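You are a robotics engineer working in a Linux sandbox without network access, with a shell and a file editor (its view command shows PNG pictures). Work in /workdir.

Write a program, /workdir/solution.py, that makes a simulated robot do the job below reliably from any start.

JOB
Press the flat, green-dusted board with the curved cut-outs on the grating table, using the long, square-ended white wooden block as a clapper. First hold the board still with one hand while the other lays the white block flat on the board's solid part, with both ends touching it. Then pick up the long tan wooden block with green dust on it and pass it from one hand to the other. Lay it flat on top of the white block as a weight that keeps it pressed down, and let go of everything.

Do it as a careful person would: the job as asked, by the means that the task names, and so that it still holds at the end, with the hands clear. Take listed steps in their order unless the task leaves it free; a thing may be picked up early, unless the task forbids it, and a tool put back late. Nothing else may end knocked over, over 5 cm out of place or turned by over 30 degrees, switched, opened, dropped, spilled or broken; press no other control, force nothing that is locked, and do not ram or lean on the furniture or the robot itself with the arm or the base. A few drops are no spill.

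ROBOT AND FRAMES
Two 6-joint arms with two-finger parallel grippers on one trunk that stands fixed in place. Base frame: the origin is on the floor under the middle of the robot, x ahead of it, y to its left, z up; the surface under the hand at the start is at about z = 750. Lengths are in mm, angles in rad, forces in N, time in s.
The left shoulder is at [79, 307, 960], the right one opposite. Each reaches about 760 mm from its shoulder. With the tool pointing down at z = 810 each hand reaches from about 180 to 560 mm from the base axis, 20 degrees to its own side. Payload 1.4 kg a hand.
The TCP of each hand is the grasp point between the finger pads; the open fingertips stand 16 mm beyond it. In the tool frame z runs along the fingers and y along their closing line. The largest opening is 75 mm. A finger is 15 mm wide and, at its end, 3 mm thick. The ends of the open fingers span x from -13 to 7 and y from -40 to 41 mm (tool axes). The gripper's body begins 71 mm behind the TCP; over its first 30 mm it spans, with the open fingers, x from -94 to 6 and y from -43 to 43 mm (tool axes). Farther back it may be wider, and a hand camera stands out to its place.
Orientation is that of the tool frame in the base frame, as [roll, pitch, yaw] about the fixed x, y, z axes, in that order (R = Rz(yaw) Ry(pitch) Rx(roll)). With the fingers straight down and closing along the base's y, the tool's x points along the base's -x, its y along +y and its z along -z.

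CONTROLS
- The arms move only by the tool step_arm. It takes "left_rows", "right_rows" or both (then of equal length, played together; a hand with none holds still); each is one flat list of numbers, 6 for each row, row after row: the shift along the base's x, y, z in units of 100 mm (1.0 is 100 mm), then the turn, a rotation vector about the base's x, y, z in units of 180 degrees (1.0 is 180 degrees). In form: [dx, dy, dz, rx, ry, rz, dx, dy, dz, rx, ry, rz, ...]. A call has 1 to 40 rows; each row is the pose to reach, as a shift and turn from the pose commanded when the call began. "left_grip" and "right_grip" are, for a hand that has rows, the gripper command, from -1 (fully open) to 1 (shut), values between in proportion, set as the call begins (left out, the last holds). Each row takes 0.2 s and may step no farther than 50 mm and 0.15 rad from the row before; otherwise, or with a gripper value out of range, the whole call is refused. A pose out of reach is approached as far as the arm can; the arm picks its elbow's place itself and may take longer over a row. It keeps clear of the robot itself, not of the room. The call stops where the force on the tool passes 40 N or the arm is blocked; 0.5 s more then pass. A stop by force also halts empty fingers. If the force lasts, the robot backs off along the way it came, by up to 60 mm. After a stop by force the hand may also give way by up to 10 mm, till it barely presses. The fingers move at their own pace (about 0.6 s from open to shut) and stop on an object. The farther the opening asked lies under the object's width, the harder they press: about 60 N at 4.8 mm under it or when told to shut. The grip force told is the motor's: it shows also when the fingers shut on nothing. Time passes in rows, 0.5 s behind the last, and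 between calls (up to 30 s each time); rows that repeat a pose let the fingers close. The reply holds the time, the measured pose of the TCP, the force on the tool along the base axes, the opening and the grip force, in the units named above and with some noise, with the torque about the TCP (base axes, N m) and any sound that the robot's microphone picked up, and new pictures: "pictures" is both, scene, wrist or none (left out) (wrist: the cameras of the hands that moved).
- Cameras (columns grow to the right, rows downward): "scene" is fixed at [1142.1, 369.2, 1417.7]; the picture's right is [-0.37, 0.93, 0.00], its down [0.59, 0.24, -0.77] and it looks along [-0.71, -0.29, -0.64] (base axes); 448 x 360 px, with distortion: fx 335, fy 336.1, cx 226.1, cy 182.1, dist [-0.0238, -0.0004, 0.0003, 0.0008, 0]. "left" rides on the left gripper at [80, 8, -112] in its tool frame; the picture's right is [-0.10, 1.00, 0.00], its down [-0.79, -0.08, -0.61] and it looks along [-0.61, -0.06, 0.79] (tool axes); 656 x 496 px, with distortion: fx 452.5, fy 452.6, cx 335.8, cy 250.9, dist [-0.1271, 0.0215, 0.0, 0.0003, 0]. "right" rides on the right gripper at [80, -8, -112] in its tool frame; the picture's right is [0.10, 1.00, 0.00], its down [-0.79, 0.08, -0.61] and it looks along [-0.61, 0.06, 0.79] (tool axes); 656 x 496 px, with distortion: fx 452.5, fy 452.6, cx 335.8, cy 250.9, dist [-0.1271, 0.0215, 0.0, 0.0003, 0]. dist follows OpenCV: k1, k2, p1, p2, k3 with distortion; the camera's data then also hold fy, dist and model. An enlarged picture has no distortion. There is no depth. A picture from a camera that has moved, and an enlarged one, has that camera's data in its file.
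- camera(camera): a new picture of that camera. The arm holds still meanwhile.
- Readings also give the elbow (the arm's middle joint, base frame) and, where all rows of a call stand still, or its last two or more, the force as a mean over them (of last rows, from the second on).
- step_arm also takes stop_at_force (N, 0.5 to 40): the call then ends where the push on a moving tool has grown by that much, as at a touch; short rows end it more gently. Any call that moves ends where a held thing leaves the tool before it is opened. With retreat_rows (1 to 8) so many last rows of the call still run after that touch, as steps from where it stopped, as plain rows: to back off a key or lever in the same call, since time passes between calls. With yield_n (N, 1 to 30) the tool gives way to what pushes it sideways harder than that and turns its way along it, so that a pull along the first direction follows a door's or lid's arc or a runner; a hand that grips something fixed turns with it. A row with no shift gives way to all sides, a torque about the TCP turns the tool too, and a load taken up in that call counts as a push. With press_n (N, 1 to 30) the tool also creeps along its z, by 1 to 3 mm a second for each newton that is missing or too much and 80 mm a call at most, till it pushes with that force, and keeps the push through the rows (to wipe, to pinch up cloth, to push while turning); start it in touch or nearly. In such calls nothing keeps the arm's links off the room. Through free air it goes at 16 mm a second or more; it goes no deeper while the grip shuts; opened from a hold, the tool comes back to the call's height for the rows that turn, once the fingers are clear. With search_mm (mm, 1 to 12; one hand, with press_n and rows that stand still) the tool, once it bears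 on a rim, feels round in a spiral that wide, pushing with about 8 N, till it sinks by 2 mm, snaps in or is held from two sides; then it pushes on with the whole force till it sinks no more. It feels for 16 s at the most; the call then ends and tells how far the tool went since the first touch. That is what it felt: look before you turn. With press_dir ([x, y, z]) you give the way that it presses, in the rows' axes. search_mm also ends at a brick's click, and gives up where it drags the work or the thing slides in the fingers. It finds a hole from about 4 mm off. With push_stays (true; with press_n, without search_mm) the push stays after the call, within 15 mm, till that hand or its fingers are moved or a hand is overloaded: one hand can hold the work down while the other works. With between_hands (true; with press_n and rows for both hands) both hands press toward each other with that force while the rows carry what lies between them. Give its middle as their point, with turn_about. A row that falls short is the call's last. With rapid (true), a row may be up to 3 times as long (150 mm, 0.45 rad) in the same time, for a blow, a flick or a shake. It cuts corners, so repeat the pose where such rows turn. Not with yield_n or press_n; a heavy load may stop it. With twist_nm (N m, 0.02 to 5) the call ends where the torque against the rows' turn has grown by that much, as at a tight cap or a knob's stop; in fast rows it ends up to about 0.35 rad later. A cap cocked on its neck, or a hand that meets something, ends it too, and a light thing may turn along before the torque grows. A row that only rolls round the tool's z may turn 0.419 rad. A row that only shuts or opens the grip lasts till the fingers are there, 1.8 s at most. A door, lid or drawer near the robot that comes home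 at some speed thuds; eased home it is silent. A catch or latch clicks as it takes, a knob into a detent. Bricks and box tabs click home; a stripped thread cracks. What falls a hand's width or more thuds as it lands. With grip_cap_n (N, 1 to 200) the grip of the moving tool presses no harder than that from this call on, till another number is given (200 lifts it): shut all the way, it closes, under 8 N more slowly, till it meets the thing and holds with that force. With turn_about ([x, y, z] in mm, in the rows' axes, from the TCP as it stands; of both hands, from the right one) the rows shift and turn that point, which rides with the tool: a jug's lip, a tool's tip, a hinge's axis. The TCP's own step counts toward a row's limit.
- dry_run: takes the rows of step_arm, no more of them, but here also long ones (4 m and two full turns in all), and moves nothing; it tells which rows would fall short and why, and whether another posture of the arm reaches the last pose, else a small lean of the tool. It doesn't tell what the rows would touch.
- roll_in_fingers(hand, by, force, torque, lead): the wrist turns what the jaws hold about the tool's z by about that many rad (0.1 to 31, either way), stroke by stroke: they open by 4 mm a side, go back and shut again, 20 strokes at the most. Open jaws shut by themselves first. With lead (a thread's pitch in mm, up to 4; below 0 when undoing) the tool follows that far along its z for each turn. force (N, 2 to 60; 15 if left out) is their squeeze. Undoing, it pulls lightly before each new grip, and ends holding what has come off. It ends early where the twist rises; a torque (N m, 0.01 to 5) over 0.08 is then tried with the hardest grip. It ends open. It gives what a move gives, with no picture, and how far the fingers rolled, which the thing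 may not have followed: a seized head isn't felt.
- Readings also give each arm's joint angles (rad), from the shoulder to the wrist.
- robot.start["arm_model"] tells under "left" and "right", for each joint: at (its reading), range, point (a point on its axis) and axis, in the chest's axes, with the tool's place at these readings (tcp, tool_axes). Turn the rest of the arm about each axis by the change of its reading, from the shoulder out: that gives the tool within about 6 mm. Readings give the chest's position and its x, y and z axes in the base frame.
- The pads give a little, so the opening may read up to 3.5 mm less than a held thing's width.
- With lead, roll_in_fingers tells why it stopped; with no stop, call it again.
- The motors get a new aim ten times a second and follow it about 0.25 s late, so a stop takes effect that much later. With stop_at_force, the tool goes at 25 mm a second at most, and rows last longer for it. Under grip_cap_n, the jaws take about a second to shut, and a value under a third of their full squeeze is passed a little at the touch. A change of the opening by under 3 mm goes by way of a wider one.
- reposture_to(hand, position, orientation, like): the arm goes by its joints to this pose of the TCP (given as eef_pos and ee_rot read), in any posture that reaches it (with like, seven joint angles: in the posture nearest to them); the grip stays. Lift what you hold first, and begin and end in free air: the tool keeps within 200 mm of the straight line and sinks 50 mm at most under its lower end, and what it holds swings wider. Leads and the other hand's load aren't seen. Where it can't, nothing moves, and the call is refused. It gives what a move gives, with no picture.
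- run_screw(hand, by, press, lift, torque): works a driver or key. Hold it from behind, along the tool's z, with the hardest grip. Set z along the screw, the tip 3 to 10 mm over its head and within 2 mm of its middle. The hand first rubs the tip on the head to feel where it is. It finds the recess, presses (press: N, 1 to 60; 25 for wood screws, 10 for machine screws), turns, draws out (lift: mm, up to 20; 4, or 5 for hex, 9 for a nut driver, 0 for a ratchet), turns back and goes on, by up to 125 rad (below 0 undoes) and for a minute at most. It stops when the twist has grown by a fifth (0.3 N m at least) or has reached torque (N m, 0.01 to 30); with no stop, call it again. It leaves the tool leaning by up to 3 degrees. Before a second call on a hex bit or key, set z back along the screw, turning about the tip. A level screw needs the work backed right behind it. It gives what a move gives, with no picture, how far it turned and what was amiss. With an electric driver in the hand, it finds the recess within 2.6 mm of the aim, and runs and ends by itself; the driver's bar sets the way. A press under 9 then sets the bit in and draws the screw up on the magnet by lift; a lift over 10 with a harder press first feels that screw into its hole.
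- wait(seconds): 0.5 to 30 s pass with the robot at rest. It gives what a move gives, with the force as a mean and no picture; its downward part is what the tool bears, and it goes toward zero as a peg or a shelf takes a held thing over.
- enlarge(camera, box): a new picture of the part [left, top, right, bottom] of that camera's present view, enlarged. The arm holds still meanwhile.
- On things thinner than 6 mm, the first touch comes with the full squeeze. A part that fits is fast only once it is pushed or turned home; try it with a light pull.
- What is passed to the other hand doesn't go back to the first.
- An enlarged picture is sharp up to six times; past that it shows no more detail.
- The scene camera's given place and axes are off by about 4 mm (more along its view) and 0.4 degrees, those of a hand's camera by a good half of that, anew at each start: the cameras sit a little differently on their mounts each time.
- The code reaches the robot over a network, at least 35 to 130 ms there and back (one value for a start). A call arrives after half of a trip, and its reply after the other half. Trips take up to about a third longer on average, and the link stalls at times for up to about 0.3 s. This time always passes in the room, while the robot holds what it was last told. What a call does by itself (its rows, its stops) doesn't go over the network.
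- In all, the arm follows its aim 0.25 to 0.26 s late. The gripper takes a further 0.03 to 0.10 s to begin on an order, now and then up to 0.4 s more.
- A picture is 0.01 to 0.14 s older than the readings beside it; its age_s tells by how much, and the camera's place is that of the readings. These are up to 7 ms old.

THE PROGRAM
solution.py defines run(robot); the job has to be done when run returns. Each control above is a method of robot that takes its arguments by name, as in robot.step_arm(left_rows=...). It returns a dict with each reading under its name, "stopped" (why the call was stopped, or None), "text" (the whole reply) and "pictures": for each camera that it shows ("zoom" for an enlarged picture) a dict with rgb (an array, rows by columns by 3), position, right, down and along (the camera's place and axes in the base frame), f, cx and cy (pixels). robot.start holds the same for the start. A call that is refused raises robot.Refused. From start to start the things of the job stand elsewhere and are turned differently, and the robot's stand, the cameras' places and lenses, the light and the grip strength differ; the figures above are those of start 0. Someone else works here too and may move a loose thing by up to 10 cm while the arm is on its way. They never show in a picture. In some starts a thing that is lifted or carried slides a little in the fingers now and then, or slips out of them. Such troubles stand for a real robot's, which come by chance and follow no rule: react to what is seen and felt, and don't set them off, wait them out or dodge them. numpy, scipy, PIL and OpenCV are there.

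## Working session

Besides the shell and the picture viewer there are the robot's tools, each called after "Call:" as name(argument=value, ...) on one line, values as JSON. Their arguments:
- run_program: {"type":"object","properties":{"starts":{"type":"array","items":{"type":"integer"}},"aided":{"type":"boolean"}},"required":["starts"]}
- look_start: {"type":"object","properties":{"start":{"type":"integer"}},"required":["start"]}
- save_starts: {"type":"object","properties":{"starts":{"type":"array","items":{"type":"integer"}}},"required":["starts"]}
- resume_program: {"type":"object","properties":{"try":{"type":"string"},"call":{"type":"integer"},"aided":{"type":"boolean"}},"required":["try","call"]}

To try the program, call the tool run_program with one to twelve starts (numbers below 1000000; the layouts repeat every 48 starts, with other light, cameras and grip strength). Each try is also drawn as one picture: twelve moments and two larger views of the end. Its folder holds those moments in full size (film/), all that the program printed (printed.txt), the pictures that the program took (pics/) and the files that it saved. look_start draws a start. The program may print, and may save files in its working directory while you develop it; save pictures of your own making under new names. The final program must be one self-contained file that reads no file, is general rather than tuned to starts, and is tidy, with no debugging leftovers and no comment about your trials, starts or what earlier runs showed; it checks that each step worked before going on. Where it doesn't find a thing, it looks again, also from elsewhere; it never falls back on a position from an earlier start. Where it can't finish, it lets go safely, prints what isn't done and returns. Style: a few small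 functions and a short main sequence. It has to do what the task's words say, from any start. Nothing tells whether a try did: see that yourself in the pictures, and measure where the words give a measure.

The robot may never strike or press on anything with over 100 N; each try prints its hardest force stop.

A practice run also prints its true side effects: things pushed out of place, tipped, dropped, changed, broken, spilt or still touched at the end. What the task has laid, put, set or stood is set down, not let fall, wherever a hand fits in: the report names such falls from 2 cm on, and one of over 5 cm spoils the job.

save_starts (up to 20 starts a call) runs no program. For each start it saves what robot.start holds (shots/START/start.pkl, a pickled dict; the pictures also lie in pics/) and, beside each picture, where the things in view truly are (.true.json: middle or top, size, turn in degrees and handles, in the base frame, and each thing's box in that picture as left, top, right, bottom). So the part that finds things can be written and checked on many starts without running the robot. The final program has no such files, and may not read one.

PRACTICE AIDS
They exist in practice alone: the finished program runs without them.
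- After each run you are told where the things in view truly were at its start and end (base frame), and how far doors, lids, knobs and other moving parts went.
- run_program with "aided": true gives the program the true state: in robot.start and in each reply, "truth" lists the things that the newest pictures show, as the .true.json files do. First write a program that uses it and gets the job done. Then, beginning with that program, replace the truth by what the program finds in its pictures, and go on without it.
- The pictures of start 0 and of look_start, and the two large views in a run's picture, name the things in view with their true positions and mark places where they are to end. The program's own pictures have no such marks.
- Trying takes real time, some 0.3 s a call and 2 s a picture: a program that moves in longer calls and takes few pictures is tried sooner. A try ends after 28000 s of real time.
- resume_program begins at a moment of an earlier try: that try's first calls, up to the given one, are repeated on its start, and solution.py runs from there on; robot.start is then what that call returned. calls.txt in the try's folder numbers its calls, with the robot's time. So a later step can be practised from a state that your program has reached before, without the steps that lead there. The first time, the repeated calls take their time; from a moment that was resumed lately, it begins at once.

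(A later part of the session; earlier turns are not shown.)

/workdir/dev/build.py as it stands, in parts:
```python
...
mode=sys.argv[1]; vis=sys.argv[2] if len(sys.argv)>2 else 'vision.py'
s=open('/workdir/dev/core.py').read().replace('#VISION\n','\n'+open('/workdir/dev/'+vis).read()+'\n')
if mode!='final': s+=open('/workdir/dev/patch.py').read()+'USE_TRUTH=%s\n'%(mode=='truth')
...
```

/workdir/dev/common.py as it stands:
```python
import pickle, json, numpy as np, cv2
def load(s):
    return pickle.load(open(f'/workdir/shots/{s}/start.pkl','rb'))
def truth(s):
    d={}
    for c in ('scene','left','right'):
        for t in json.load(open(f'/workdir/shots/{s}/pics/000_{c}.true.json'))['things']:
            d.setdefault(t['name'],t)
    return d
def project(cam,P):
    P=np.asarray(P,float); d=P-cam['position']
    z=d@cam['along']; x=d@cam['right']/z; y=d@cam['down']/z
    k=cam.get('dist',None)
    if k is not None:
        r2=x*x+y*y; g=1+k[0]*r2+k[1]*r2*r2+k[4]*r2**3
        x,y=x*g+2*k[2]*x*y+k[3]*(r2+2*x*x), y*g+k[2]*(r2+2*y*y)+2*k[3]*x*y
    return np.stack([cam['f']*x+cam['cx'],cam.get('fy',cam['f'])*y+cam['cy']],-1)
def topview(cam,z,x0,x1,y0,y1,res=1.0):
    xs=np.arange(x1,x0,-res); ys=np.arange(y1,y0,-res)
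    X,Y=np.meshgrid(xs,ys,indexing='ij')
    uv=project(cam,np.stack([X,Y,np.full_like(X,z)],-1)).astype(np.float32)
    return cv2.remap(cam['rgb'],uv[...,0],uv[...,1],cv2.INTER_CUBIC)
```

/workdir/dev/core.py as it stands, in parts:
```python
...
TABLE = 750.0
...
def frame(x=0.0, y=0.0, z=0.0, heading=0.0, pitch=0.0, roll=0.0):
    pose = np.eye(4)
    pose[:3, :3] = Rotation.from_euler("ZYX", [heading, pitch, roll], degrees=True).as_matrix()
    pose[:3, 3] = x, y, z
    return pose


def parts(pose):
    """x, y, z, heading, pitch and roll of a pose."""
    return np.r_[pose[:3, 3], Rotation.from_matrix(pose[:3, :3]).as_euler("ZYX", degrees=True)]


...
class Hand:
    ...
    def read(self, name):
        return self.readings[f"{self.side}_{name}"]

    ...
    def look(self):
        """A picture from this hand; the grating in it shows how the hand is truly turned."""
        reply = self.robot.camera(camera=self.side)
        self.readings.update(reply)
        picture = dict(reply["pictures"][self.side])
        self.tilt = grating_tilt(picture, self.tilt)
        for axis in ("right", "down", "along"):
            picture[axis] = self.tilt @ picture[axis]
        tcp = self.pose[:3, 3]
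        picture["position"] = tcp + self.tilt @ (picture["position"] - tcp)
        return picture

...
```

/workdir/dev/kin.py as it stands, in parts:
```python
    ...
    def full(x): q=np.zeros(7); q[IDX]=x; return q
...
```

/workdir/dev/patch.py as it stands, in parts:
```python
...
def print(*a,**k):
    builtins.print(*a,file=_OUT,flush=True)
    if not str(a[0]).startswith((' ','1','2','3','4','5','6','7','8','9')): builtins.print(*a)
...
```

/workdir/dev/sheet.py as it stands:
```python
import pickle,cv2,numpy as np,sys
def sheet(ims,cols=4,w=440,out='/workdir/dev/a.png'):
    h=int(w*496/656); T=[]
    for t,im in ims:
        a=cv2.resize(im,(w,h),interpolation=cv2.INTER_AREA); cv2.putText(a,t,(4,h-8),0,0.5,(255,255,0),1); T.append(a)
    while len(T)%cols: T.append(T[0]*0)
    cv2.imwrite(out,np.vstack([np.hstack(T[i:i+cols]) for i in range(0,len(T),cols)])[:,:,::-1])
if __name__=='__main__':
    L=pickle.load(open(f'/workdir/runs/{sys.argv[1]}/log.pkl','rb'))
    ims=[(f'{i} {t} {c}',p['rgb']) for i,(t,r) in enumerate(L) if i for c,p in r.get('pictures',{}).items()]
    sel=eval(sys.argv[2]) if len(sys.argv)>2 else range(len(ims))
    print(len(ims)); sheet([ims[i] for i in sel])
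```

View /workdir/runs/009_start4/film.png

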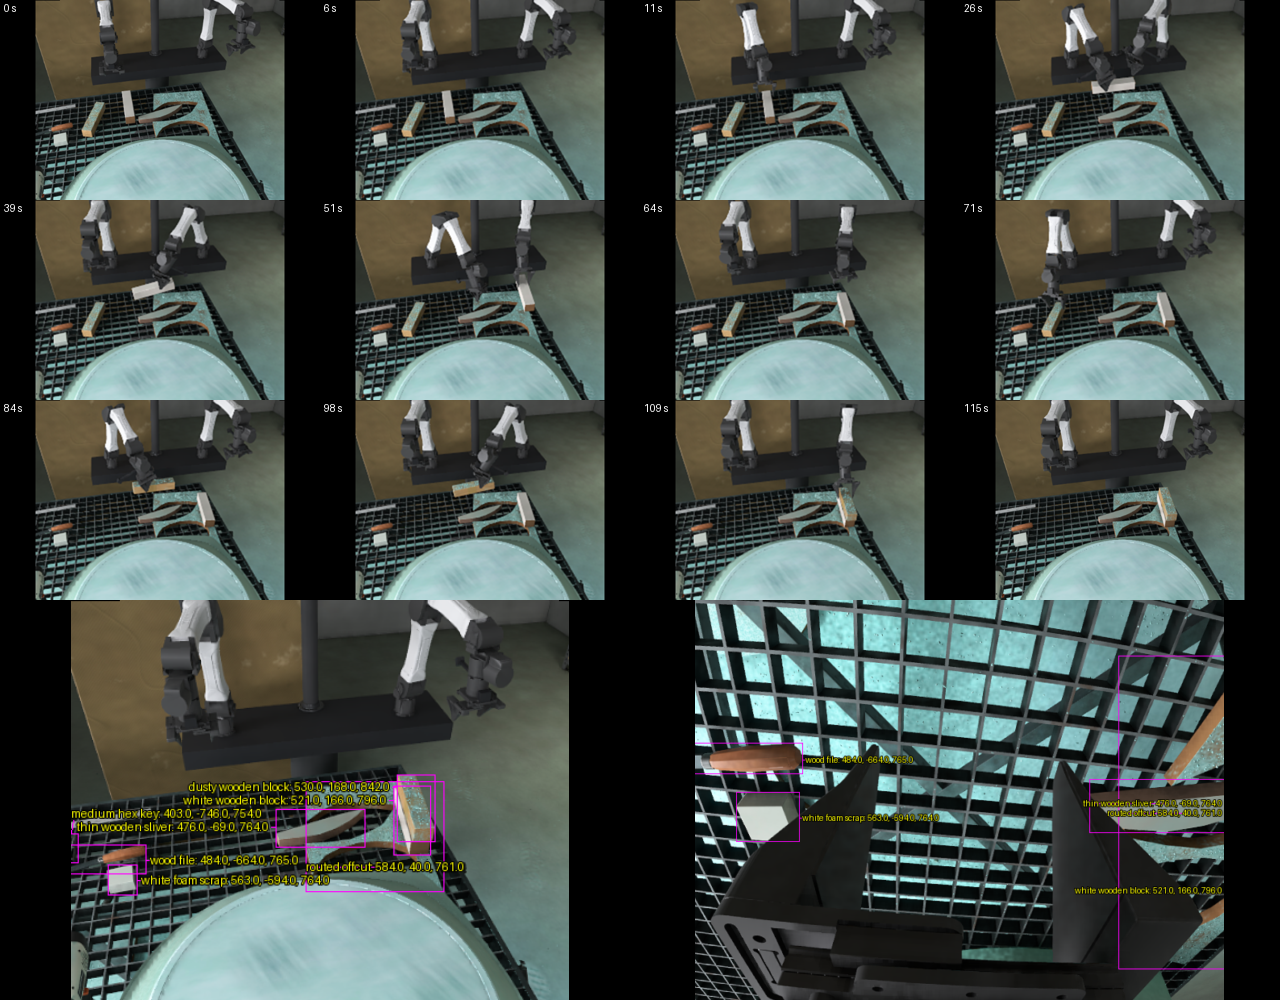

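```bash
cd /workdir/dev; cat > sh2.py <<'E'
import pickle,sys
from sheet import sheet
L=pickle.load(open(f'/workdir/runs/{sys.argv[1]}/log.pkl','rb'))
ims=[('%d %s %s'%(e['n'],e['tag'].replace('fetch/',''),c),p['rgb']) for e in L if e['kind']=='pic' for c,p in e['reply']['pictures'].items()]
if len(sys.argv)>2: ims=[i for i in ims if eval(sys.argv[2],dict(t=i[0],n=int(i[0].split()[0])))]
print(len(ims)); sheet(ims,int(sys.argv[3]) if len(sys.argv)>3 else 5,360)
E
python3 sh2.py 009_start4 "'left' in t or 'hold' in t or n in (14,16,67,69)"; grep "find" ../runs/009_start4/printed.txt | grep -o "find [^ ]* \|true.*z \[[0-9., ]*\]" | paste - - | cut -c1-150
```

```text
22
find locate 	true [584.0, 40.0, 761.0] yaw 180.0 tilt 0 z [750.0, 772.0]
find  	true [584.0, 40.0, 761.0] yaw 180.0 tilt 0 z [750.0, 772.0]
find fetch/locate 	true [385.0, -240.0, 774.0] yaw 179.0 tilt 0 z [750.0, 798.0]
find fetch/pick 	true [385.0, -240.0, 774.0] yaw 179.0 tilt 0 z [750.0, 798.0]
find fetch/pick 	true [385.0, -240.0, 774.0] yaw 179.0 tilt 0 z [750.0, 798.0]
find fetch/pick/check_load 	true [385.0, -243.0, 774.0] yaw -180.0 tilt 0 z [750.0, 798.0]
find fetch/pick/check_load 	true [370.0, -243.0, 875.0] yaw 180.0 tilt 4 z [842.0, 908.0]
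find fetch/pass_over/check_load 	true [373.0, -102.0, 892.0] yaw -91.0 tilt 3 z [866.0, 917.0]
find fetch/pass_over 	true [370.0, -91.0, 885.0] yaw -90.0 tilt 3 z [859.0, 911.0]
find fetch/pass_over 	true [370.0, -91.0, 885.0] yaw -90.0 tilt 3 z [859.0, 911.0]
find fetch/pass_over/check_load 	true [352.0, -88.0, 851.0] yaw -89.0 tilt 10 z [806.0, 896.0]
find check_load 	true [495.0, 161.0, 891.0] yaw -7.0 tilt 7 z [853.0, 928.0]
find hold_board 	true [584.0, 40.0, 761.0] yaw 180.0 tilt 0 z [750.0, 772.0]
find set_down/check_load 	true [517.0, 161.0, 850.0] yaw -5.0 tilt 7 z [815.0, 885.0]
find set_down/check_load 	true [516.0, 164.0, 811.0] yaw -7.0 tilt 8 z [775.0, 847.0]
find inspect 	true [521.0, 166.0, 796.0] yaw -8.0 tilt 0 z [772.0, 820.0]
find fetch/locate 	true [448.0, -428.0, 772.0] yaw 161.0 tilt 0 z [750.0, 795.0]
find fetch/pick 	true [448.0, -428.0, 772.0] yaw 161.0 tilt 0 z [750.0, 795.0]
find fetch/pick 	true [448.0, -428.0, 772.0] yaw 161.0 tilt 0 z [750.0, 795.0]
find fetch/pick/check_load 	true [449.0, -425.0, 772.0] yaw 160.0 tilt 0 z [750.0, 795.0]
find fetch/pick/check_load 	true [434.0, -420.0, 873.0] yaw 161.0 tilt 4 z [842.0, 904.0]
find fetch/pass_over/check_load 	true [383.0, -109.0, 894.0] yaw -90.0 tilt 2 z [870.0, 919.0]
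find fetch/pass_over 	true [370.0, -89.0, 884.0] yaw -89.0 tilt 2 z [859.0, 908.0]
find fetch/pass_over 	true [370.0, -89.0, 884.0] yaw -89.0 tilt 2 z [859.0, 908.0]
find fetch/pass_over/check_load 	true [362.0, -89.0, 867.0] yaw -88.0 tilt 5 z [835.0, 900.0]
find check_load 	true [446.0, 38.0, 882.0] yaw -10.0 tilt 5 z [850.0, 914.0]
find  	true [521.0, 166.0, 796.0] yaw -8.0 tilt 0 z [772.0, 820.0]
find set_down/check_load 	true [519.0, 171.0, 887.0] yaw -7.0 tilt 6 z [853.0, 922.0]
find set_down/check_load 	true [527.0, 168.0, 867.0] yaw -8.0 tilt 4 z [838.0, 896.0]
find inspect 	true [530.0, 168.0, 842.0] yaw -8.0 tilt 0 z [820.0, 865.0]
find locate 	true [530.0, 168.0, 842.0] yaw -8.0 tilt 0 z [820.0, 865.0]
```

View /workdir/dev/a.png

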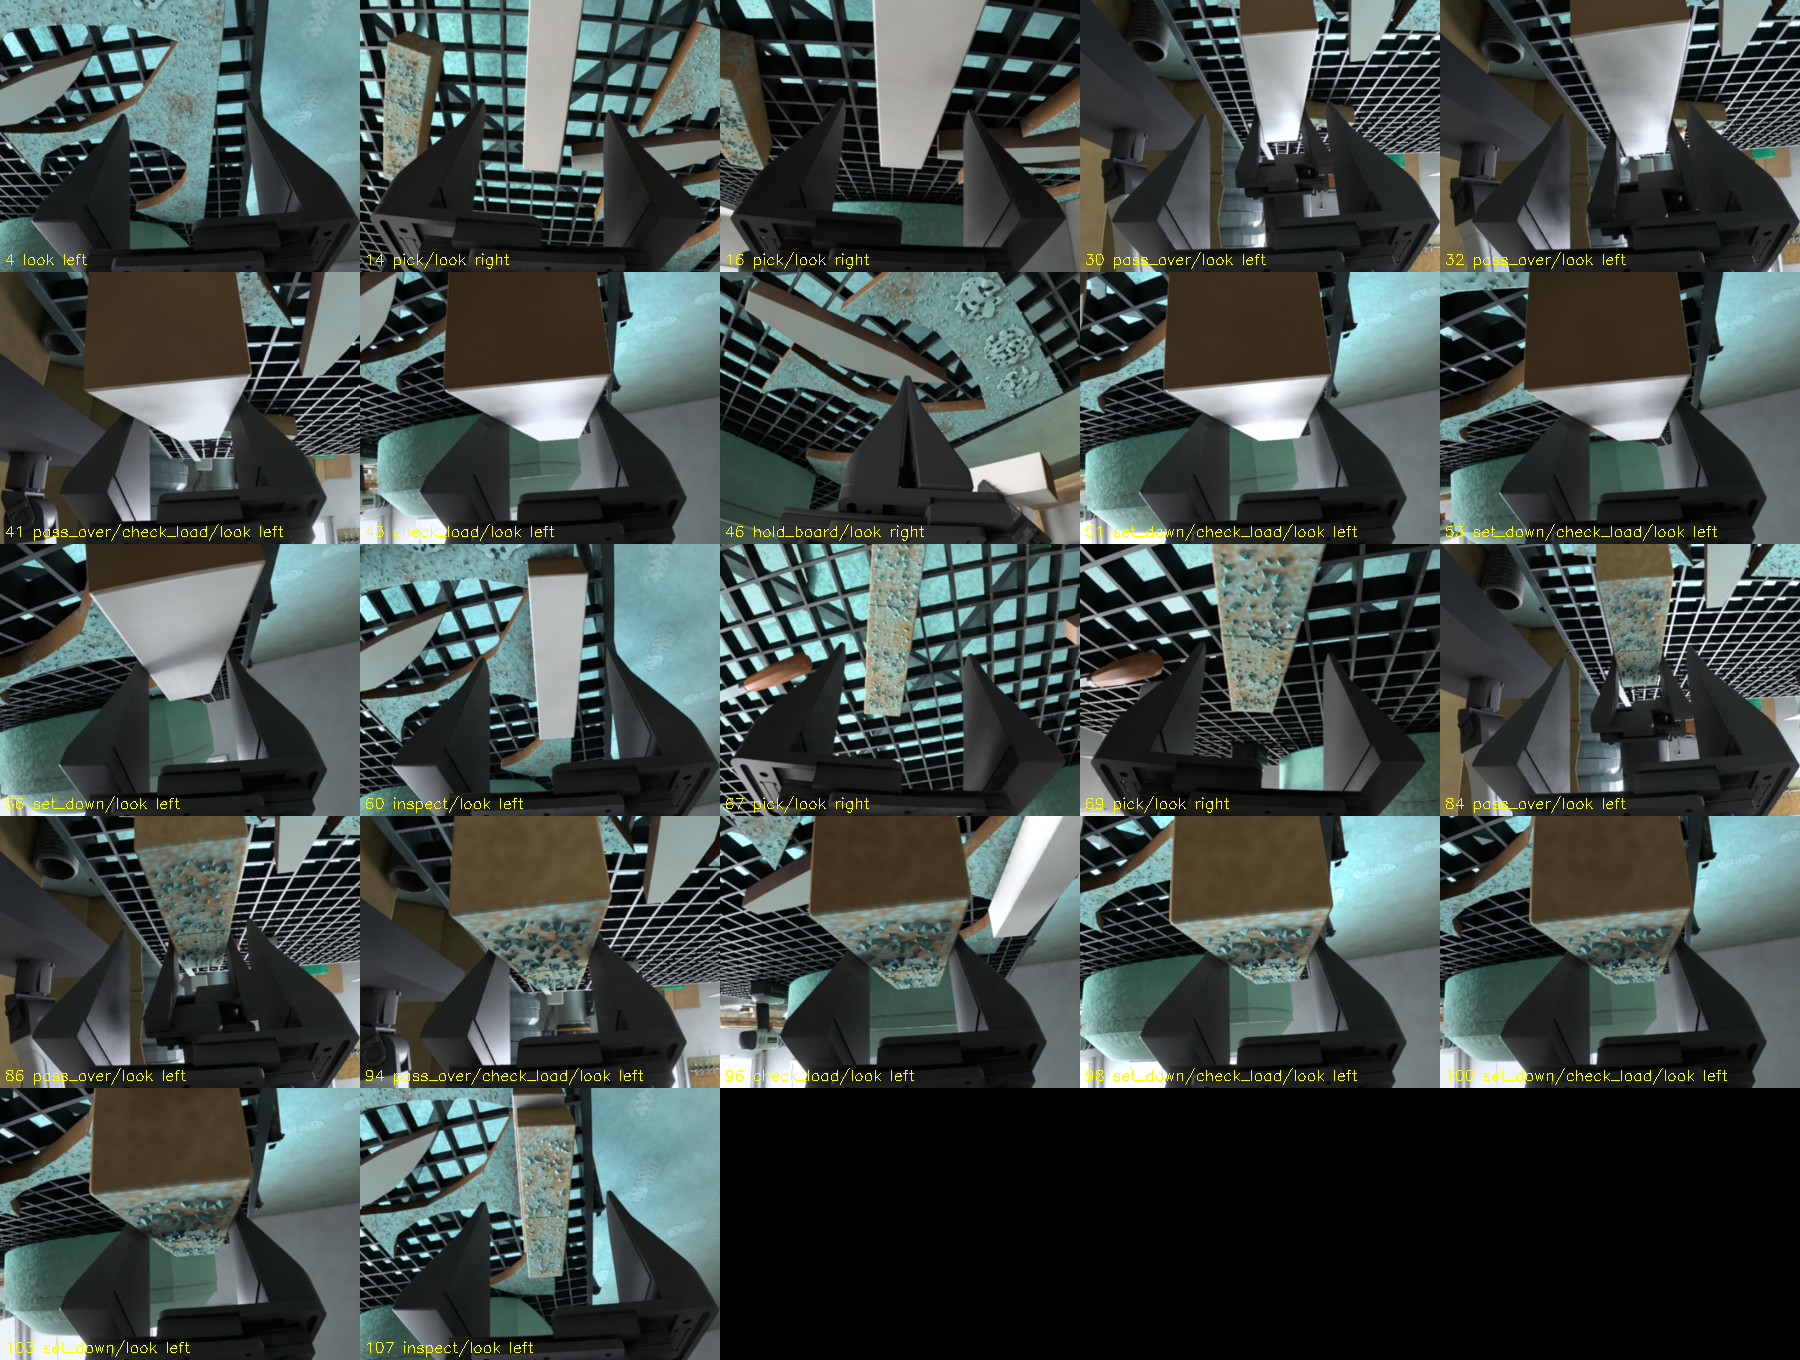

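```bash
cd /workdir/dev; grep "^ 55 " ../runs/009_start4/printed.txt | cut -c1-400; grep -h "stopped\|heard\|sound\|slid" ../runs/009_start*/printed.txt | cut -c1-260
cat > vision.py <<'E'
# ---------------------------------------------------------------- seeing

def ramp(value, zero, one):
    return np.clip((value - zero) / (one - zero), 0, 1)


def colour_masks(rgb, scale):
    """How well each pixel fits each of the surfaces; scale is in pixels per mm."""
    logs = np.log(cv2.GaussianBlur(rgb.astype(np.float32), (0, 0), 0.7) + 6)
    red, warm, light = logs[..., 0] - logs[..., 1], logs[..., 0] - logs[..., 2], np.exp(logs.mean(2))
    wood = ramp(warm, 0.15, 0.4) * ramp(light, 12, 24)
    kernel = np.ones((int(8 * scale) | 1,) * 2, np.uint8)
    lit = ramp(light, 35, 70)
    flecked = cv2.morphologyEx(ramp(warm, -0.1, 0.25) * lit, cv2.MORPH_CLOSE, kernel)
    return {
        "wood": wood,
        "dusty": 0.6 * flecked + 0.4 * lit,
        "white": ramp(red, -0.19, -0.03) * ramp(warm, 0.45, 0.25) * (0.6 * ramp(light, 40, 75) + 0.4 * ramp(light, 75, 150)),
        "green": ramp(warm, 0.2, 0) * ramp(red, -0.02, -0.12) * ramp(light, 40, 80),
    }


class Thing:
    """An upright prism, kept as points round each face with the edge's direction and the face's normal."""

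    def __init__(self, name, outline, height, top_colour, side_colours, area):
        self.name, self.height, self.area = name, height, area
        top = np.c_[outline, np.full(len(outline), height / 2)]
        low = top - [0, 0, height]
        faces = [(top, top_colour)]
        faces += [(np.array([top[i - 1], low[i - 1], low[i], top[i]]), c) for i, c in enumerate(side_colours)]
        self.corners, self.rims = np.r_[top, low], {}
        for face, colour in faces:
            normal = np.cross(face, np.roll(face, -1, 0)).sum(0)
            for a, b in zip(face, np.roll(face, -1, 0)):
                count = int(norm(b - a) / 4) + 1
                self.rims.setdefault(colour, []).extend(
                    (a + (b - a) * (i + 0.5) / count, (b - a) / norm(b - a), normal) for i in range(count))
        self.rims = {colour: np.array(rim, np.float32) for colour, rim in self.rims.items()}


def rectangle(length, width):
    return np.array([(1, 1), (-1, 1), (-1, -1), (1, -1)]) * (length / 2, width / 2)


BOARD_OUTLINE = [(-286, -122), (-135, -145), (-172, -90), (-190, -50), (-176, 45), (-152, 110), (-77, 42), (-38, -48),
                 (-37, -95), (-46, -172), (62, -170), (8, -122), (-16, -70), (-19, -10), (-8, 40), (15, 78), (55, 97),
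                 (110, 88), (160, 52), (194, 8), (206, -25), (242, 10), (268, 55), (286, 112), (-262, 168)]
BOARD = Thing("board", BOARD_OUTLINE, 22, "green", ["wood"] * 25, (frame(620, 80, TABLE + 11), (220, 220, 0, 30, 0, 0)))
WHITE = Thing("white block", rectangle(235, 50), 48, "white", ["wood", "white"] * 2,
              (frame(430, -170, TABLE + 24), (280, 480, 0, 100, 0, 0)))
DUSTY = Thing("dusty block", rectangle(228, 50), 45, "dusty", ["wood"] * 4,
              (frame(430, -170, TABLE + 22.5), (280, 480, 0, 100, 0, 0)))


def camera_axes(picture):
    return np.array([picture["right"], picture["down"], picture["along"]])


def pixels(picture, points):
    """Columns and rows of points given in the camera's axes, with x, y and z along the second last index."""
    depth = np.where(points[..., 2, :] > 15, points[..., 2, :], np.nan)
    x, y = points[..., 0, :] / depth, points[..., 1, :] / depth
    k1, k2 = map(float, picture.get("dist", (0, 0))[:2])
    square = x * x + y * y
    bend = 1 + square * (k1 + k2 * square)
    return picture["f"] * bend * x + picture["cx"], picture.get("fy", picture["f"]) * bend * y + picture["cy"]


def contrast(picture, mask, rim, turns, centres, reach):
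    """For many poses: the mask just inside less the mask just outside each rim point; NaN where out of sight."""
    axes = camera_axes(picture)
    turns, centres = (axes @ turns).astype(np.float32), ((centres - picture["position"]) @ axes.T).astype(np.float32)
    facing = -np.einsum("nij,ni->nj", turns, centres) @ rim[:, 2].T > (rim[:, 0] * rim[:, 2]).sum(1)
    u, v = pixels(picture, turns @ rim[:, 0].T + centres[..., None])
    u_on, v_on = pixels(picture, turns @ (rim[:, 0] + rim[:, 1]).T + centres[..., None])
    gain = float(reach) / (np.hypot(u_on - u, v_on - v) + 1e-6)
    du, dv = (v_on - v) * gain, (u - u_on) * gain
    inside, outside = (cv2.remap(mask, np.nan_to_num(u + s * du, nan=-9), np.nan_to_num(v + s * dv, nan=-9),
                                 cv2.INTER_LINEAR, borderValue=np.nan) for s in (1, -1))
    return np.where(facing, inside - outside, np.nan)


def fit(picture, thing, guess, spread):
    """The pose within spread (mm and degrees, ordered as in frame) of the guess that fits the picture best."""
    random, spread = np.random.default_rng(0), np.array(spread, float)
    scale = picture["f"] / norm(guess[:3, 3] - picture["position"])
    masks = colour_masks(picture["rgb"], scale)
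    grain = np.array([1, 0.6, 0.6, 0.5, 0.4, 0.4])
    tries = random.uniform(-1, 1, (int(np.clip(np.prod(1 + spread / grain / 6), 2000, 40000)), 6))
    for blur in (12, 12, 9, 9, 6, 6, 4, 4, 3, 3, 2, 2, 1.2, 1.2, 0.8, 0.8):
        reach = max(blur * scale, 1.5)
        soft = {colour: cv2.GaussianBlur(masks[colour], (0, 0), 0.4 * reach) for colour in thing.rims}
        scores = []
        for shifts in np.array_split(tries * spread, len(tries) // 4000 + 1):
            turns = guess[:3, :3] @ Rotation.from_euler("ZYX", shifts[:, 3:], degrees=True).as_matrix()
            centres = guess[:3, 3] + shifts[:, :3] @ guess[:3, :3].T
            steps = np.hstack([contrast(picture, soft[colour], rim[::int(blur / 3) + 1], turns, centres, reach)
                               for colour, rim in thing.rims.items()])
            scores.append(np.nansum(steps, 1) / steps.shape[1])
        best = tries[np.argsort(0.001 * (tries ** 2).sum(1) - np.concatenate(scores))[:60]]
        a, b, c = best[(random.random((3, 700)) ** 2 * 60).astype(int)]
        jitter = np.minimum(grain * blur / (spread + 1e-6), 0.3) * random.normal(size=a.shape) * random.random((700, 1))
        tries = np.r_[best, np.clip(a + 0.5 * (b - c) * random.integers(0, 2, (700, 1)) + jitter, -1, 1)]
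    pose = guess @ frame(*best[0] * spread)
    steps = np.hstack([contrast(picture, soft[colour], rim, pose[None, :3, :3], pose[None, :3, 3], max(3 * scale, 1.5))
                       for colour, rim in thing.rims.items()])
    seen = np.isfinite(steps).sum()
    return pose, np.nansum(steps) / max(seen, 1), seen


def find(picture, thing, guess, spread):
    pose, score, seen = fit(picture, thing, guess, spread)
    print('      score %.2f %d' % (score, seen))
    return pose
E
sed -n '/^def axes/,/return R.as_matrix/p' vision0.py >> vision.py
cat > ev.py <<'E'
import pickle,sys,glob,time,cv2,numpy as np
src=open('/workdir/dev/core.py').read().replace('#VISION\n',open('/workdir/dev/vision.py').read())
exec(src)
from sheet import sheet
TH={t.name:t for t in (WHITE,DUSTY,BOARD)}
def draw(c,thing,pose,im=None,col=(255,0,255)):
    im=c['rgb'].copy() if im is None else im
    rim=np.concatenate(list(thing.rims.values())); P=rim[:,0]@pose[:3,:3].T+pose[:3,3]
    vis=((c['position']-P)*(rim[:,2]@pose[:3,:3].T)).sum(1)>0
    u,v=pixels(c,camera_axes(c)@(P-c['position']).T)
    for a,b in zip(u[vis],v[vis]):
        if np.isfinite(a) and abs(a)<5000 and abs(b)<5000: cv2.circle(im,(int(round(a)),int(round(b))),2 if im.shape[1]>500 else 0,col,-1)
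    return im
def entries(pat):
    for r in sorted(glob.glob('/workdir/runs/'+pat)):
        try: L=pickle.load(open(r+'/log.pkl','rb'))
        except Exception: continue
        n=0
        for e in L:
            if e['kind']=='pic': n=e['n']; rep=e['reply']
            else: e['n']=n; e['run']=r.split('/')[-1].replace('_start','s'); e['reply']=rep; yield e
def f(v): return '['+' '.join('%5.1f'%x for x in v)+']'
if __name__=='__main__':
    ims=[]
    for e in entries(sys.argv[1]):
        if not eval(sys.argv[2],dict(t=e['tag'],n=e['n'],th=e['thing'],r=e['run'])): continue
        th=TH[e['thing']]; t0=time.time(); pose,sc,seen=fit(e['picture'],th,e['guess'],e['spread'],*e['args'][0],**e['args'][1])[:3]; t=e['truth']; p=parts(pose)
        print(e['run'],e['n'],e['tag'].replace('fetch/','')[:22].ljust(22),th.name[:5],'err',f(np.r_[p[:3]-t['centre'],(p[3]-t['yaw']+90)%180-90]),'pitch/roll',f(p[4:]),'tilt',t['tilt'],'%.2f %d %.1fs'%(sc,seen,time.time()-t0))
        ims.append(('%s %d %.2f'%(e['run'],e['n'],sc),draw(e['picture'],th,pose)))
    sheet(ims[:30],6,300)
E
python3 ev.py '009_start4' True
```

```text
 55  55.6 set_down L p[488.7 174.4 817.1] F[-2.5 1.5 -0.4] w50.0 53 ["left joints allow a turn about the tool's z of: [2.094, -2.094]", "stopped in row 6 (left hand): the force on the tool changed by as much as was asked; the commanded pose now lies on the row's line, as far along as the tool got"]
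 55  55.6 set_down L p[488.7 174.4 817.1] F[-2.5 1.5 -0.4] w50.0 53 ["left joints allow a turn about the tool's z of: [2.094, -2.094]", "stopped in row 6 (left hand): the force on the tool changed by as much as was asked; the commanded pose now lies on the row
009s4 1 locate                 board err [  0.1   2.9   0.0  -0.2] pitch/roll [  0.0   0.0] tilt 0 0.46 1365 5.4s
009s4 4                        board err [  3.3  10.1   0.0  -1.6] pitch/roll [  0.0   0.0] tilt 0 0.52 920 4.0s
009s4 6 locate                 white err [  4.3   0.0   0.0   1.0] pitch/roll [  0.0   0.0] tilt 0 0.46 340 1.4s
009s4 14 pick                   white err [ -3.6   6.4   0.0   0.4] pitch/roll [  0.0   0.0] tilt 0 0.98 120 1.1s
009s4 16 pick                   white err [  8.3   6.6   0.9   0.3] pitch/roll [  0.0   0.0] tilt 0 0.92 127 1.0s
009s4 22 pick/check_load        white err [  2.5   5.9   1.4  -0.3] pitch/roll [ -0.3  -1.3] tilt 0 0.75 179 1.1s
009s4 24 pick/check_load        white err [  3.6   2.8   6.2  -2.1] pitch/roll [  1.2  -1.9] tilt 4 0.53 180 1.0s
009s4 26 pass_over/check_load   white err [  4.5  10.3   3.9  -3.1] pitch/roll [ -1.3  -1.7] tilt 3 0.45 179 1.0s
009s4 30 pass_over              white err [  7.7  -2.2  -6.5   0.1] pitch/roll [ -1.0  -2.9] tilt 3 0.73 172 1.2s
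009s4 32 pass_over              white err [  7.9  -0.7  -6.9   0.3] pitch/roll [ -0.7  -2.5] tilt 3 0.74 166 1.1s
009s4 41 pass_over/check_load   white err [  8.3   0.4  -6.0   0.1] pitch/roll [  9.5  -3.6] tilt 10 0.78 178 1.2s
009s4 43 check_load             white err [  6.7  -3.4 -16.7  -6.7] pitch/roll [  9.0  -0.3] tilt 7 0.59 177 1.2s
009s4 46 hold_board             board err [  0.1  14.5   0.0  -1.1] pitch/roll [  0.0   0.0] tilt 0 0.40 1091 4.0s
009s4 51 set_down/check_load    white err [ 14.5  -1.1 -14.9  -4.6] pitch/roll [  5.6   1.5] tilt 7 0.69 180 1.0s
009s4 53 set_down/check_load    white err [ 16.4  -0.3 -14.3  -1.9] pitch/roll [  4.8   2.8] tilt 8 0.74 181 1.1s
009s4 60 inspect                white err [  4.7   4.1  -7.6  -1.3] pitch/roll [  0.6   0.0] tilt 0 0.97 196 1.1s
009s4 63 locate                 dusty err [  4.9   0.8   0.5  -1.0] pitch/roll [  0.0   0.0] tilt 0 0.37 332 2.1s
009s4 67 pick                   dusty err [ -1.6  -2.9   0.0  -0.2] pitch/roll [  0.0   0.0] tilt 0 0.51 120 1.3s
009s4 69 pick                   dusty err [  3.3  -3.7   3.6  -0.2] pitch/roll [  0.0   0.0] tilt 0 0.68 126 1.2s
009s4 76 pick/check_load        dusty err [  3.8  -2.8   2.8   0.5] pitch/roll [ -0.9   0.2] tilt 0 0.56 187 1.1s
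009s4 78 pick/check_load        dusty err [  3.8  -4.5   2.6  -0.4] pitch/roll [  3.3  -0.0] tilt 4 0.54 187 0.9s
009s4 80 pass_over/check_load   dusty err [ -1.5  11.5   4.4   0.4] pitch/roll [ -1.4   0.7] tilt 2 0.27 187 1.0s
009s4 84 pass_over              dusty err [  9.0  -1.1  -7.4   0.0] pitch/roll [ -1.1  -0.5] tilt 2 0.43 171 1.2s
009s4 86 pass_over              dusty err [  8.6  -0.2  -7.7   0.0] pitch/roll [ -0.9  -0.9] tilt 2 0.51 163 0.8s
009s4 94 pass_over/check_load   dusty err [  7.3   0.0  -6.4  -0.0] pitch/roll [  4.2  -2.4] tilt 5 0.49 173 1.0s
009s4 96 check_load             dusty err [ 11.2   3.7 -14.7  -3.7] pitch/roll [  6.9  -2.7] tilt 5 0.38 173 0.8s
009s4 96                        white err [-11.5   6.1   0.0  -1.3] pitch/roll [  0.0   0.0] tilt 0 0.35 203 1.0s
009s4 98 set_down/check_load    dusty err [ 16.9  -8.0 -17.4  -6.0] pitch/roll [  6.9  -0.2] tilt 6 0.23 177 1.0s
009s4 100 set_down/check_load    dusty err [ 13.2   1.8 -12.2   0.3] pitch/roll [  2.0   1.7] tilt 4 0.35 175 1.2s
009s4 107 inspect                dusty err [  6.1   5.1  -5.3  -0.4] pitch/roll [ -0.2  -0.0] tilt 0 0.52 192 1.1s
009s4 109 locate                 dusty err [-345.8 -397.7 -69.5 -82.1] pitch/roll [  0.0   0.0] tilt 0 0.31 282 1.9s
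```

View /workdir/dev/a.png

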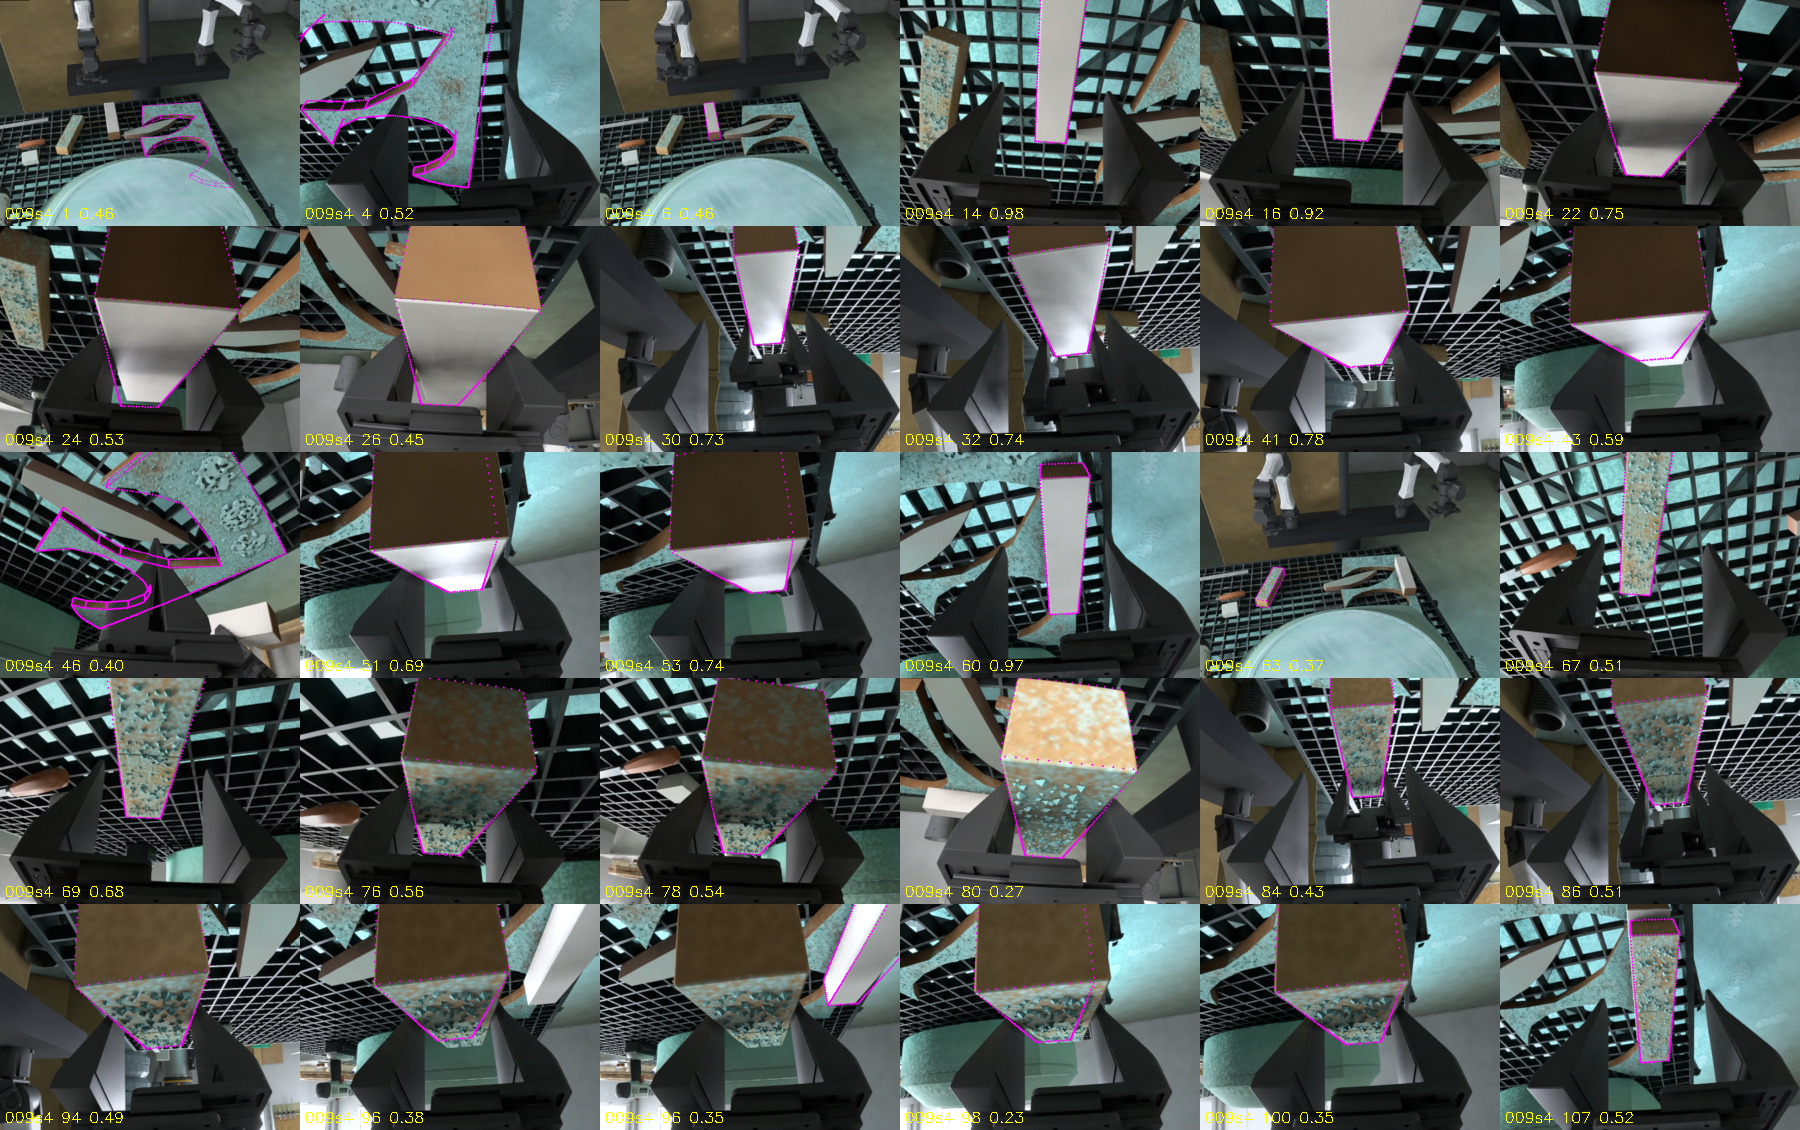

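```bash
cd /workdir/dev; cat > t_scene.py <<'E'
from ev import *
from common import load,truth
ims=[]
for s in range(48):
    st=load(s); t=truth(s); c=st['pictures']['scene']; line='%2d '%s
    for th,n in ((WHITE,'white wooden block'),(DUSTY,'dusty wooden block')):
        pose,sc,seen=fit(c,th,*th.area)[:3]; p=parts(pose)
        e=p[:3]-t[n]['centre']; y=(p[3]-t[n]['yaw']+90)%180-90; bad=np.hypot(*e[:2])>30 or abs(y)>8
        line+='%4.0f %4.0f %5.1f %.2f %s'%(e[0],e[1],y,sc,'BAD' if bad else '   ')
        if bad: ims.append((str(s)+th.name,draw(c,th,pose)))
        else:
            c2=dict(c,rgb=c['rgb'].copy()); u,v=pixels(c,camera_axes(c)@(th.corners@pose[:3,:3].T+pose[:3,3]-c['position']).T)
            cv2.fillConvexPoly(c2['rgb'],cv2.convexHull(np.c_[u,v].round().astype(np.int32)),(20,20,20))
            p2,s2,_=fit(c2,th,*th.area)[:3]; line+=' next %.2f %s'%(s2,parts(p2)[:2].round())
        line+=' | '
    print(line,flush=True)
if ims: sheet(ims,4,448)
E
time python3 t_scene.py
```

```text
 0   -2   -6   0.9 0.41     next 0.31 [ 368. -385.] |    0    2  -0.4 0.40     next 0.17 [449. -47.] | 
 1   -2   -6   1.4 0.43     next 0.15 [ 422. -563.] |   -1    2   1.5 0.34     next 0.23 [ 175. -371.] | 
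 2   -3   -7  -0.7 0.40     next 0.23 [ 354. -396.] |   -2   -5   1.6 0.37     next 0.27 [ 175. -116.] | 
 3    7    1  -1.0 0.27     next 0.24 [ 280. -426.] |  -76 -212   7.1 0.17 BAD | 
 4    4    0   1.1 0.46     next 0.25 [ 451. -428.] |    5    1  -1.1 0.37     next 0.29 [ 184. -229.] | 
 5   -5   -1   0.6 0.48     next 0.38 [ 346. -295.] |   -3    2   1.7 0.28     next 0.26 [ 178. -125.] | 
 6    4   -4   1.0 0.44     next 0.23 [ 372. -342.] |    9    1  -2.4 0.29     next 0.17 [ 184. -308.] | 
 7    0    6   0.3 0.47     next 0.24 [ 367. -271.] | -184   95  80.4 0.25 BAD | 
 8    3  -15   0.0 0.34     next 0.16 [ 354. -580.] |    3  -14   0.4 0.31     next 0.22 [ 180. -587.] | 
 9    1    6   0.3 0.35     next 0.20 [ 333. -416.] |   -7    7   1.4 0.30     next 0.17 [ 284. -168.] | 
10   19    7   0.7 0.49     next 0.24 [ 407. -478.] |   15   18   1.6 0.35     next 0.33 [ 207. -101.] | 
11   -4   -8  -0.3 0.39     next 0.23 [ 285. -276.] |   -1    1  -2.6 0.41     next 0.29 [179. -92.] | 
12    6    2  -0.3 0.43     next 0.17 [515.  20.] |    4    2   0.1 0.42     next 0.16 [434. -16.] | 
13    9   -8   0.4 0.43     next 0.20 [ 581. -321.] |   14   -8  -0.4 0.30     next 0.23 [ 238. -212.] | 
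14   -7   -4   0.1 0.42     next 0.31 [ 387. -244.] | -227   14  56.5 0.25 BAD | 
15   -0   -3   0.3 0.39     next 0.24 [ 505. -344.] | -326  173  53.7 0.19 BAD | 
16    0   -6   1.5 0.42     next 0.18 [ 326. -262.] | -163 -224  84.5 0.28 BAD | 
17   10    7   1.0 0.44     next 0.30 [ 331. -379.] | -143   74  35.0 0.23 BAD | 
18    3    1   0.3 0.48     next 0.16 [ 537. -359.] |   -0    1   0.3 0.39     next 0.19 [275. 214.] | 
19    0    2   0.3 0.45     next 0.12 [ 476. -294.] |   -1    1  -0.4 0.36     next 0.23 [473. -65.] | 
20    7   -2   0.5 0.47     next 0.27 [ 340. -452.] |    4   -3   0.3 0.25     next 0.14 [ 439. -210.] | 
21   -0    1   1.4 0.47     next 0.15 [562.  62.] |    0    3   1.7 0.42     next 0.16 [367. -98.] | 
22    0    0   0.3 0.41     next 0.32 [ 244. -418.] |    7    6   2.5 0.27     next 0.16 [ 481. -170.] | 
23   -0   -4   0.4 0.42     next 0.23 [ 435. -572.] | -181  277 -45.2 0.27 BAD | 
24   -0   -6   0.2 0.53     next 0.22 [ 463. -298.] |   -1   -7   0.8 0.47     next 0.21 [356. -74.] | 
25    4   -4  -0.3 0.46     next 0.15 [ 435. -547.] |   10   -2  -0.6 0.34     next 0.24 [ 456. -154.] | 
26    2    6  -0.3 0.45     next 0.20 [542.  64.] |    2    6   0.8 0.41     next 0.15 [457.  -3.] | 
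27   -2   -2  -0.2 0.43     next 0.18 [ 388. -401.] |    4    1  -1.3 0.34     next 0.25 [180. -17.] | 
28    6   -9   0.8 0.43     next 0.27 [ 342. -229.] | -146   -8  38.0 0.24 BAD | 
29    1   -1  -0.0 0.45     next 0.27 [ 498. -317.] |    2   -0   0.5 0.26     next 0.19 [ 225. -281.] | 
30   -5  -13   0.9 0.41     next 0.24 [ 343. -327.] | -180  169  22.2 0.22 BAD | 
31    7    1   0.3 0.45     next 0.24 [ 352. -570.] |   11    7  -0.7 0.41     next 0.26 [ 194. -125.] | 
32    9   -6   0.5 0.46     next 0.17 [ 416. -416.] |    7   -2   1.4 0.39     next 0.18 [ 194. -117.] | 
33   -1   -8  -0.0 0.40     next 0.19 [ 415. -465.] |    3   -6   0.7 0.30     next 0.31 [ 177. -145.] | 
34   -7    1   1.3 0.44     next 0.23 [ 417. -330.] |   -4    3  -0.7 0.38     next 0.20 [183. 274.] | 
35    4   -8   0.9 0.42     next 0.30 [ 426. -415.] | -236  238  41.5 0.30 BAD | 
36  -29   -2   0.1 0.46     next 0.26 [ 362. -261.] |  -18   -2  -1.3 0.41     next 0.26 [ 150. -149.] | 
37   10   14  -0.3 0.43     next 0.58 [ 448. -301.] |    9   23  -1.4 0.25     next 0.19 [279. 278.] | 
38  -15  -10   0.5 0.47     next 0.25 [ 277. -362.] |  -14  -16   0.3 0.39     next 0.32 [ 362. -153.] | 
39    7    6  -0.1 0.44     next 0.25 [ 338. -290.] |    4   10  -1.0 0.43     next 0.27 [ 181. -275.] | 
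40   -5  -15   0.9 0.41     next 0.21 [ 416. -539.] |  -10  -11   0.3 0.37     next 0.33 [ 174. -151.] | 
41  -10  -11  -0.1 0.45     next 0.16 [541. -78.] |   -8   -8  -0.6 0.32     next 0.20 [219. -83.] | 
42   -5   -5   0.6 0.45     next 0.20 [ 333. -520.] |   -5   -4   1.4 0.41     next 0.27 [ 156. -124.] | 
43   -1    5  -0.1 0.42     next 0.23 [ 367. -315.] |   -2    9   2.4 0.30     next 0.14 [ 318. -113.] | 
44   -3    1   0.4 0.35     next 0.24 [ 456. -331.] |   -4    3  -0.6 0.36     next 0.10 [ 394. -537.] | 
45   -0    6  -0.3 0.51     next 0.19 [ 300. -503.] |   -1    9   0.3 0.37     next 0.15 [ 394. -222.] | 
46  -10  -12   0.4 0.42     next 0.11 [ 396. -391.] |  -12  -10   0.9 0.47     next 0.21 [ 492. -205.] | 
47  -11   -8   0.1 0.45     next 0.24 [ 405. -356.] |   -6   -2   1.0 0.37     next 0.21 [ 209. -446.] | 
real	5m10.930s
user	8m50.565s
sys	0m29.924s
```

```bash
cd /workdir/dev; cat > t2.py <<'E'
from ev import *
from common import load,truth
rows=[]
for s in (3,7,14,15,16,17,23,28,30,35):
    st=load(s); t=truth(s); c=st['pictures']['scene']; d=t['dusty wooden block']
    pose,sc,_=fit(c,DUSTY,frame(*d['centre'],d['yaw']),(25,25,0,4,0,0))[:3]
    u,v=pixels(c,camera_axes(c)@(pose[:3,3]-c['position'])[:,None]); u,v=int(u[0]),int(v[0])
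    m=colour_masks(c['rgb'],c['f']/norm(pose[:3,3]-c['position']))
    crop=lambda a:cv2.resize(np.ascontiguousarray(np.pad(a,((60,60),(60,60),(0,0)))[v+25:v+95,u+10:u+110]),(300,210),interpolation=cv2.INTER_CUBIC)
    g=lambda a:np.dstack([(a*255).astype(np.uint8)]*3)
    a=crop(c['rgb']); cv2.putText(a,'%d %.2f'%(s,sc),(3,20),0,.6,(255,255,0),2)
    rows.append(np.hstack([a,crop(g(m['wood'])),crop(g(m['dusty']))]))
cv2.imwrite('a.png',np.hstack([np.vstack(rows[:5]),np.vstack(rows[5:])])[:,:,::-1])
E
python3 t2.py
```

```text
(no output)
```

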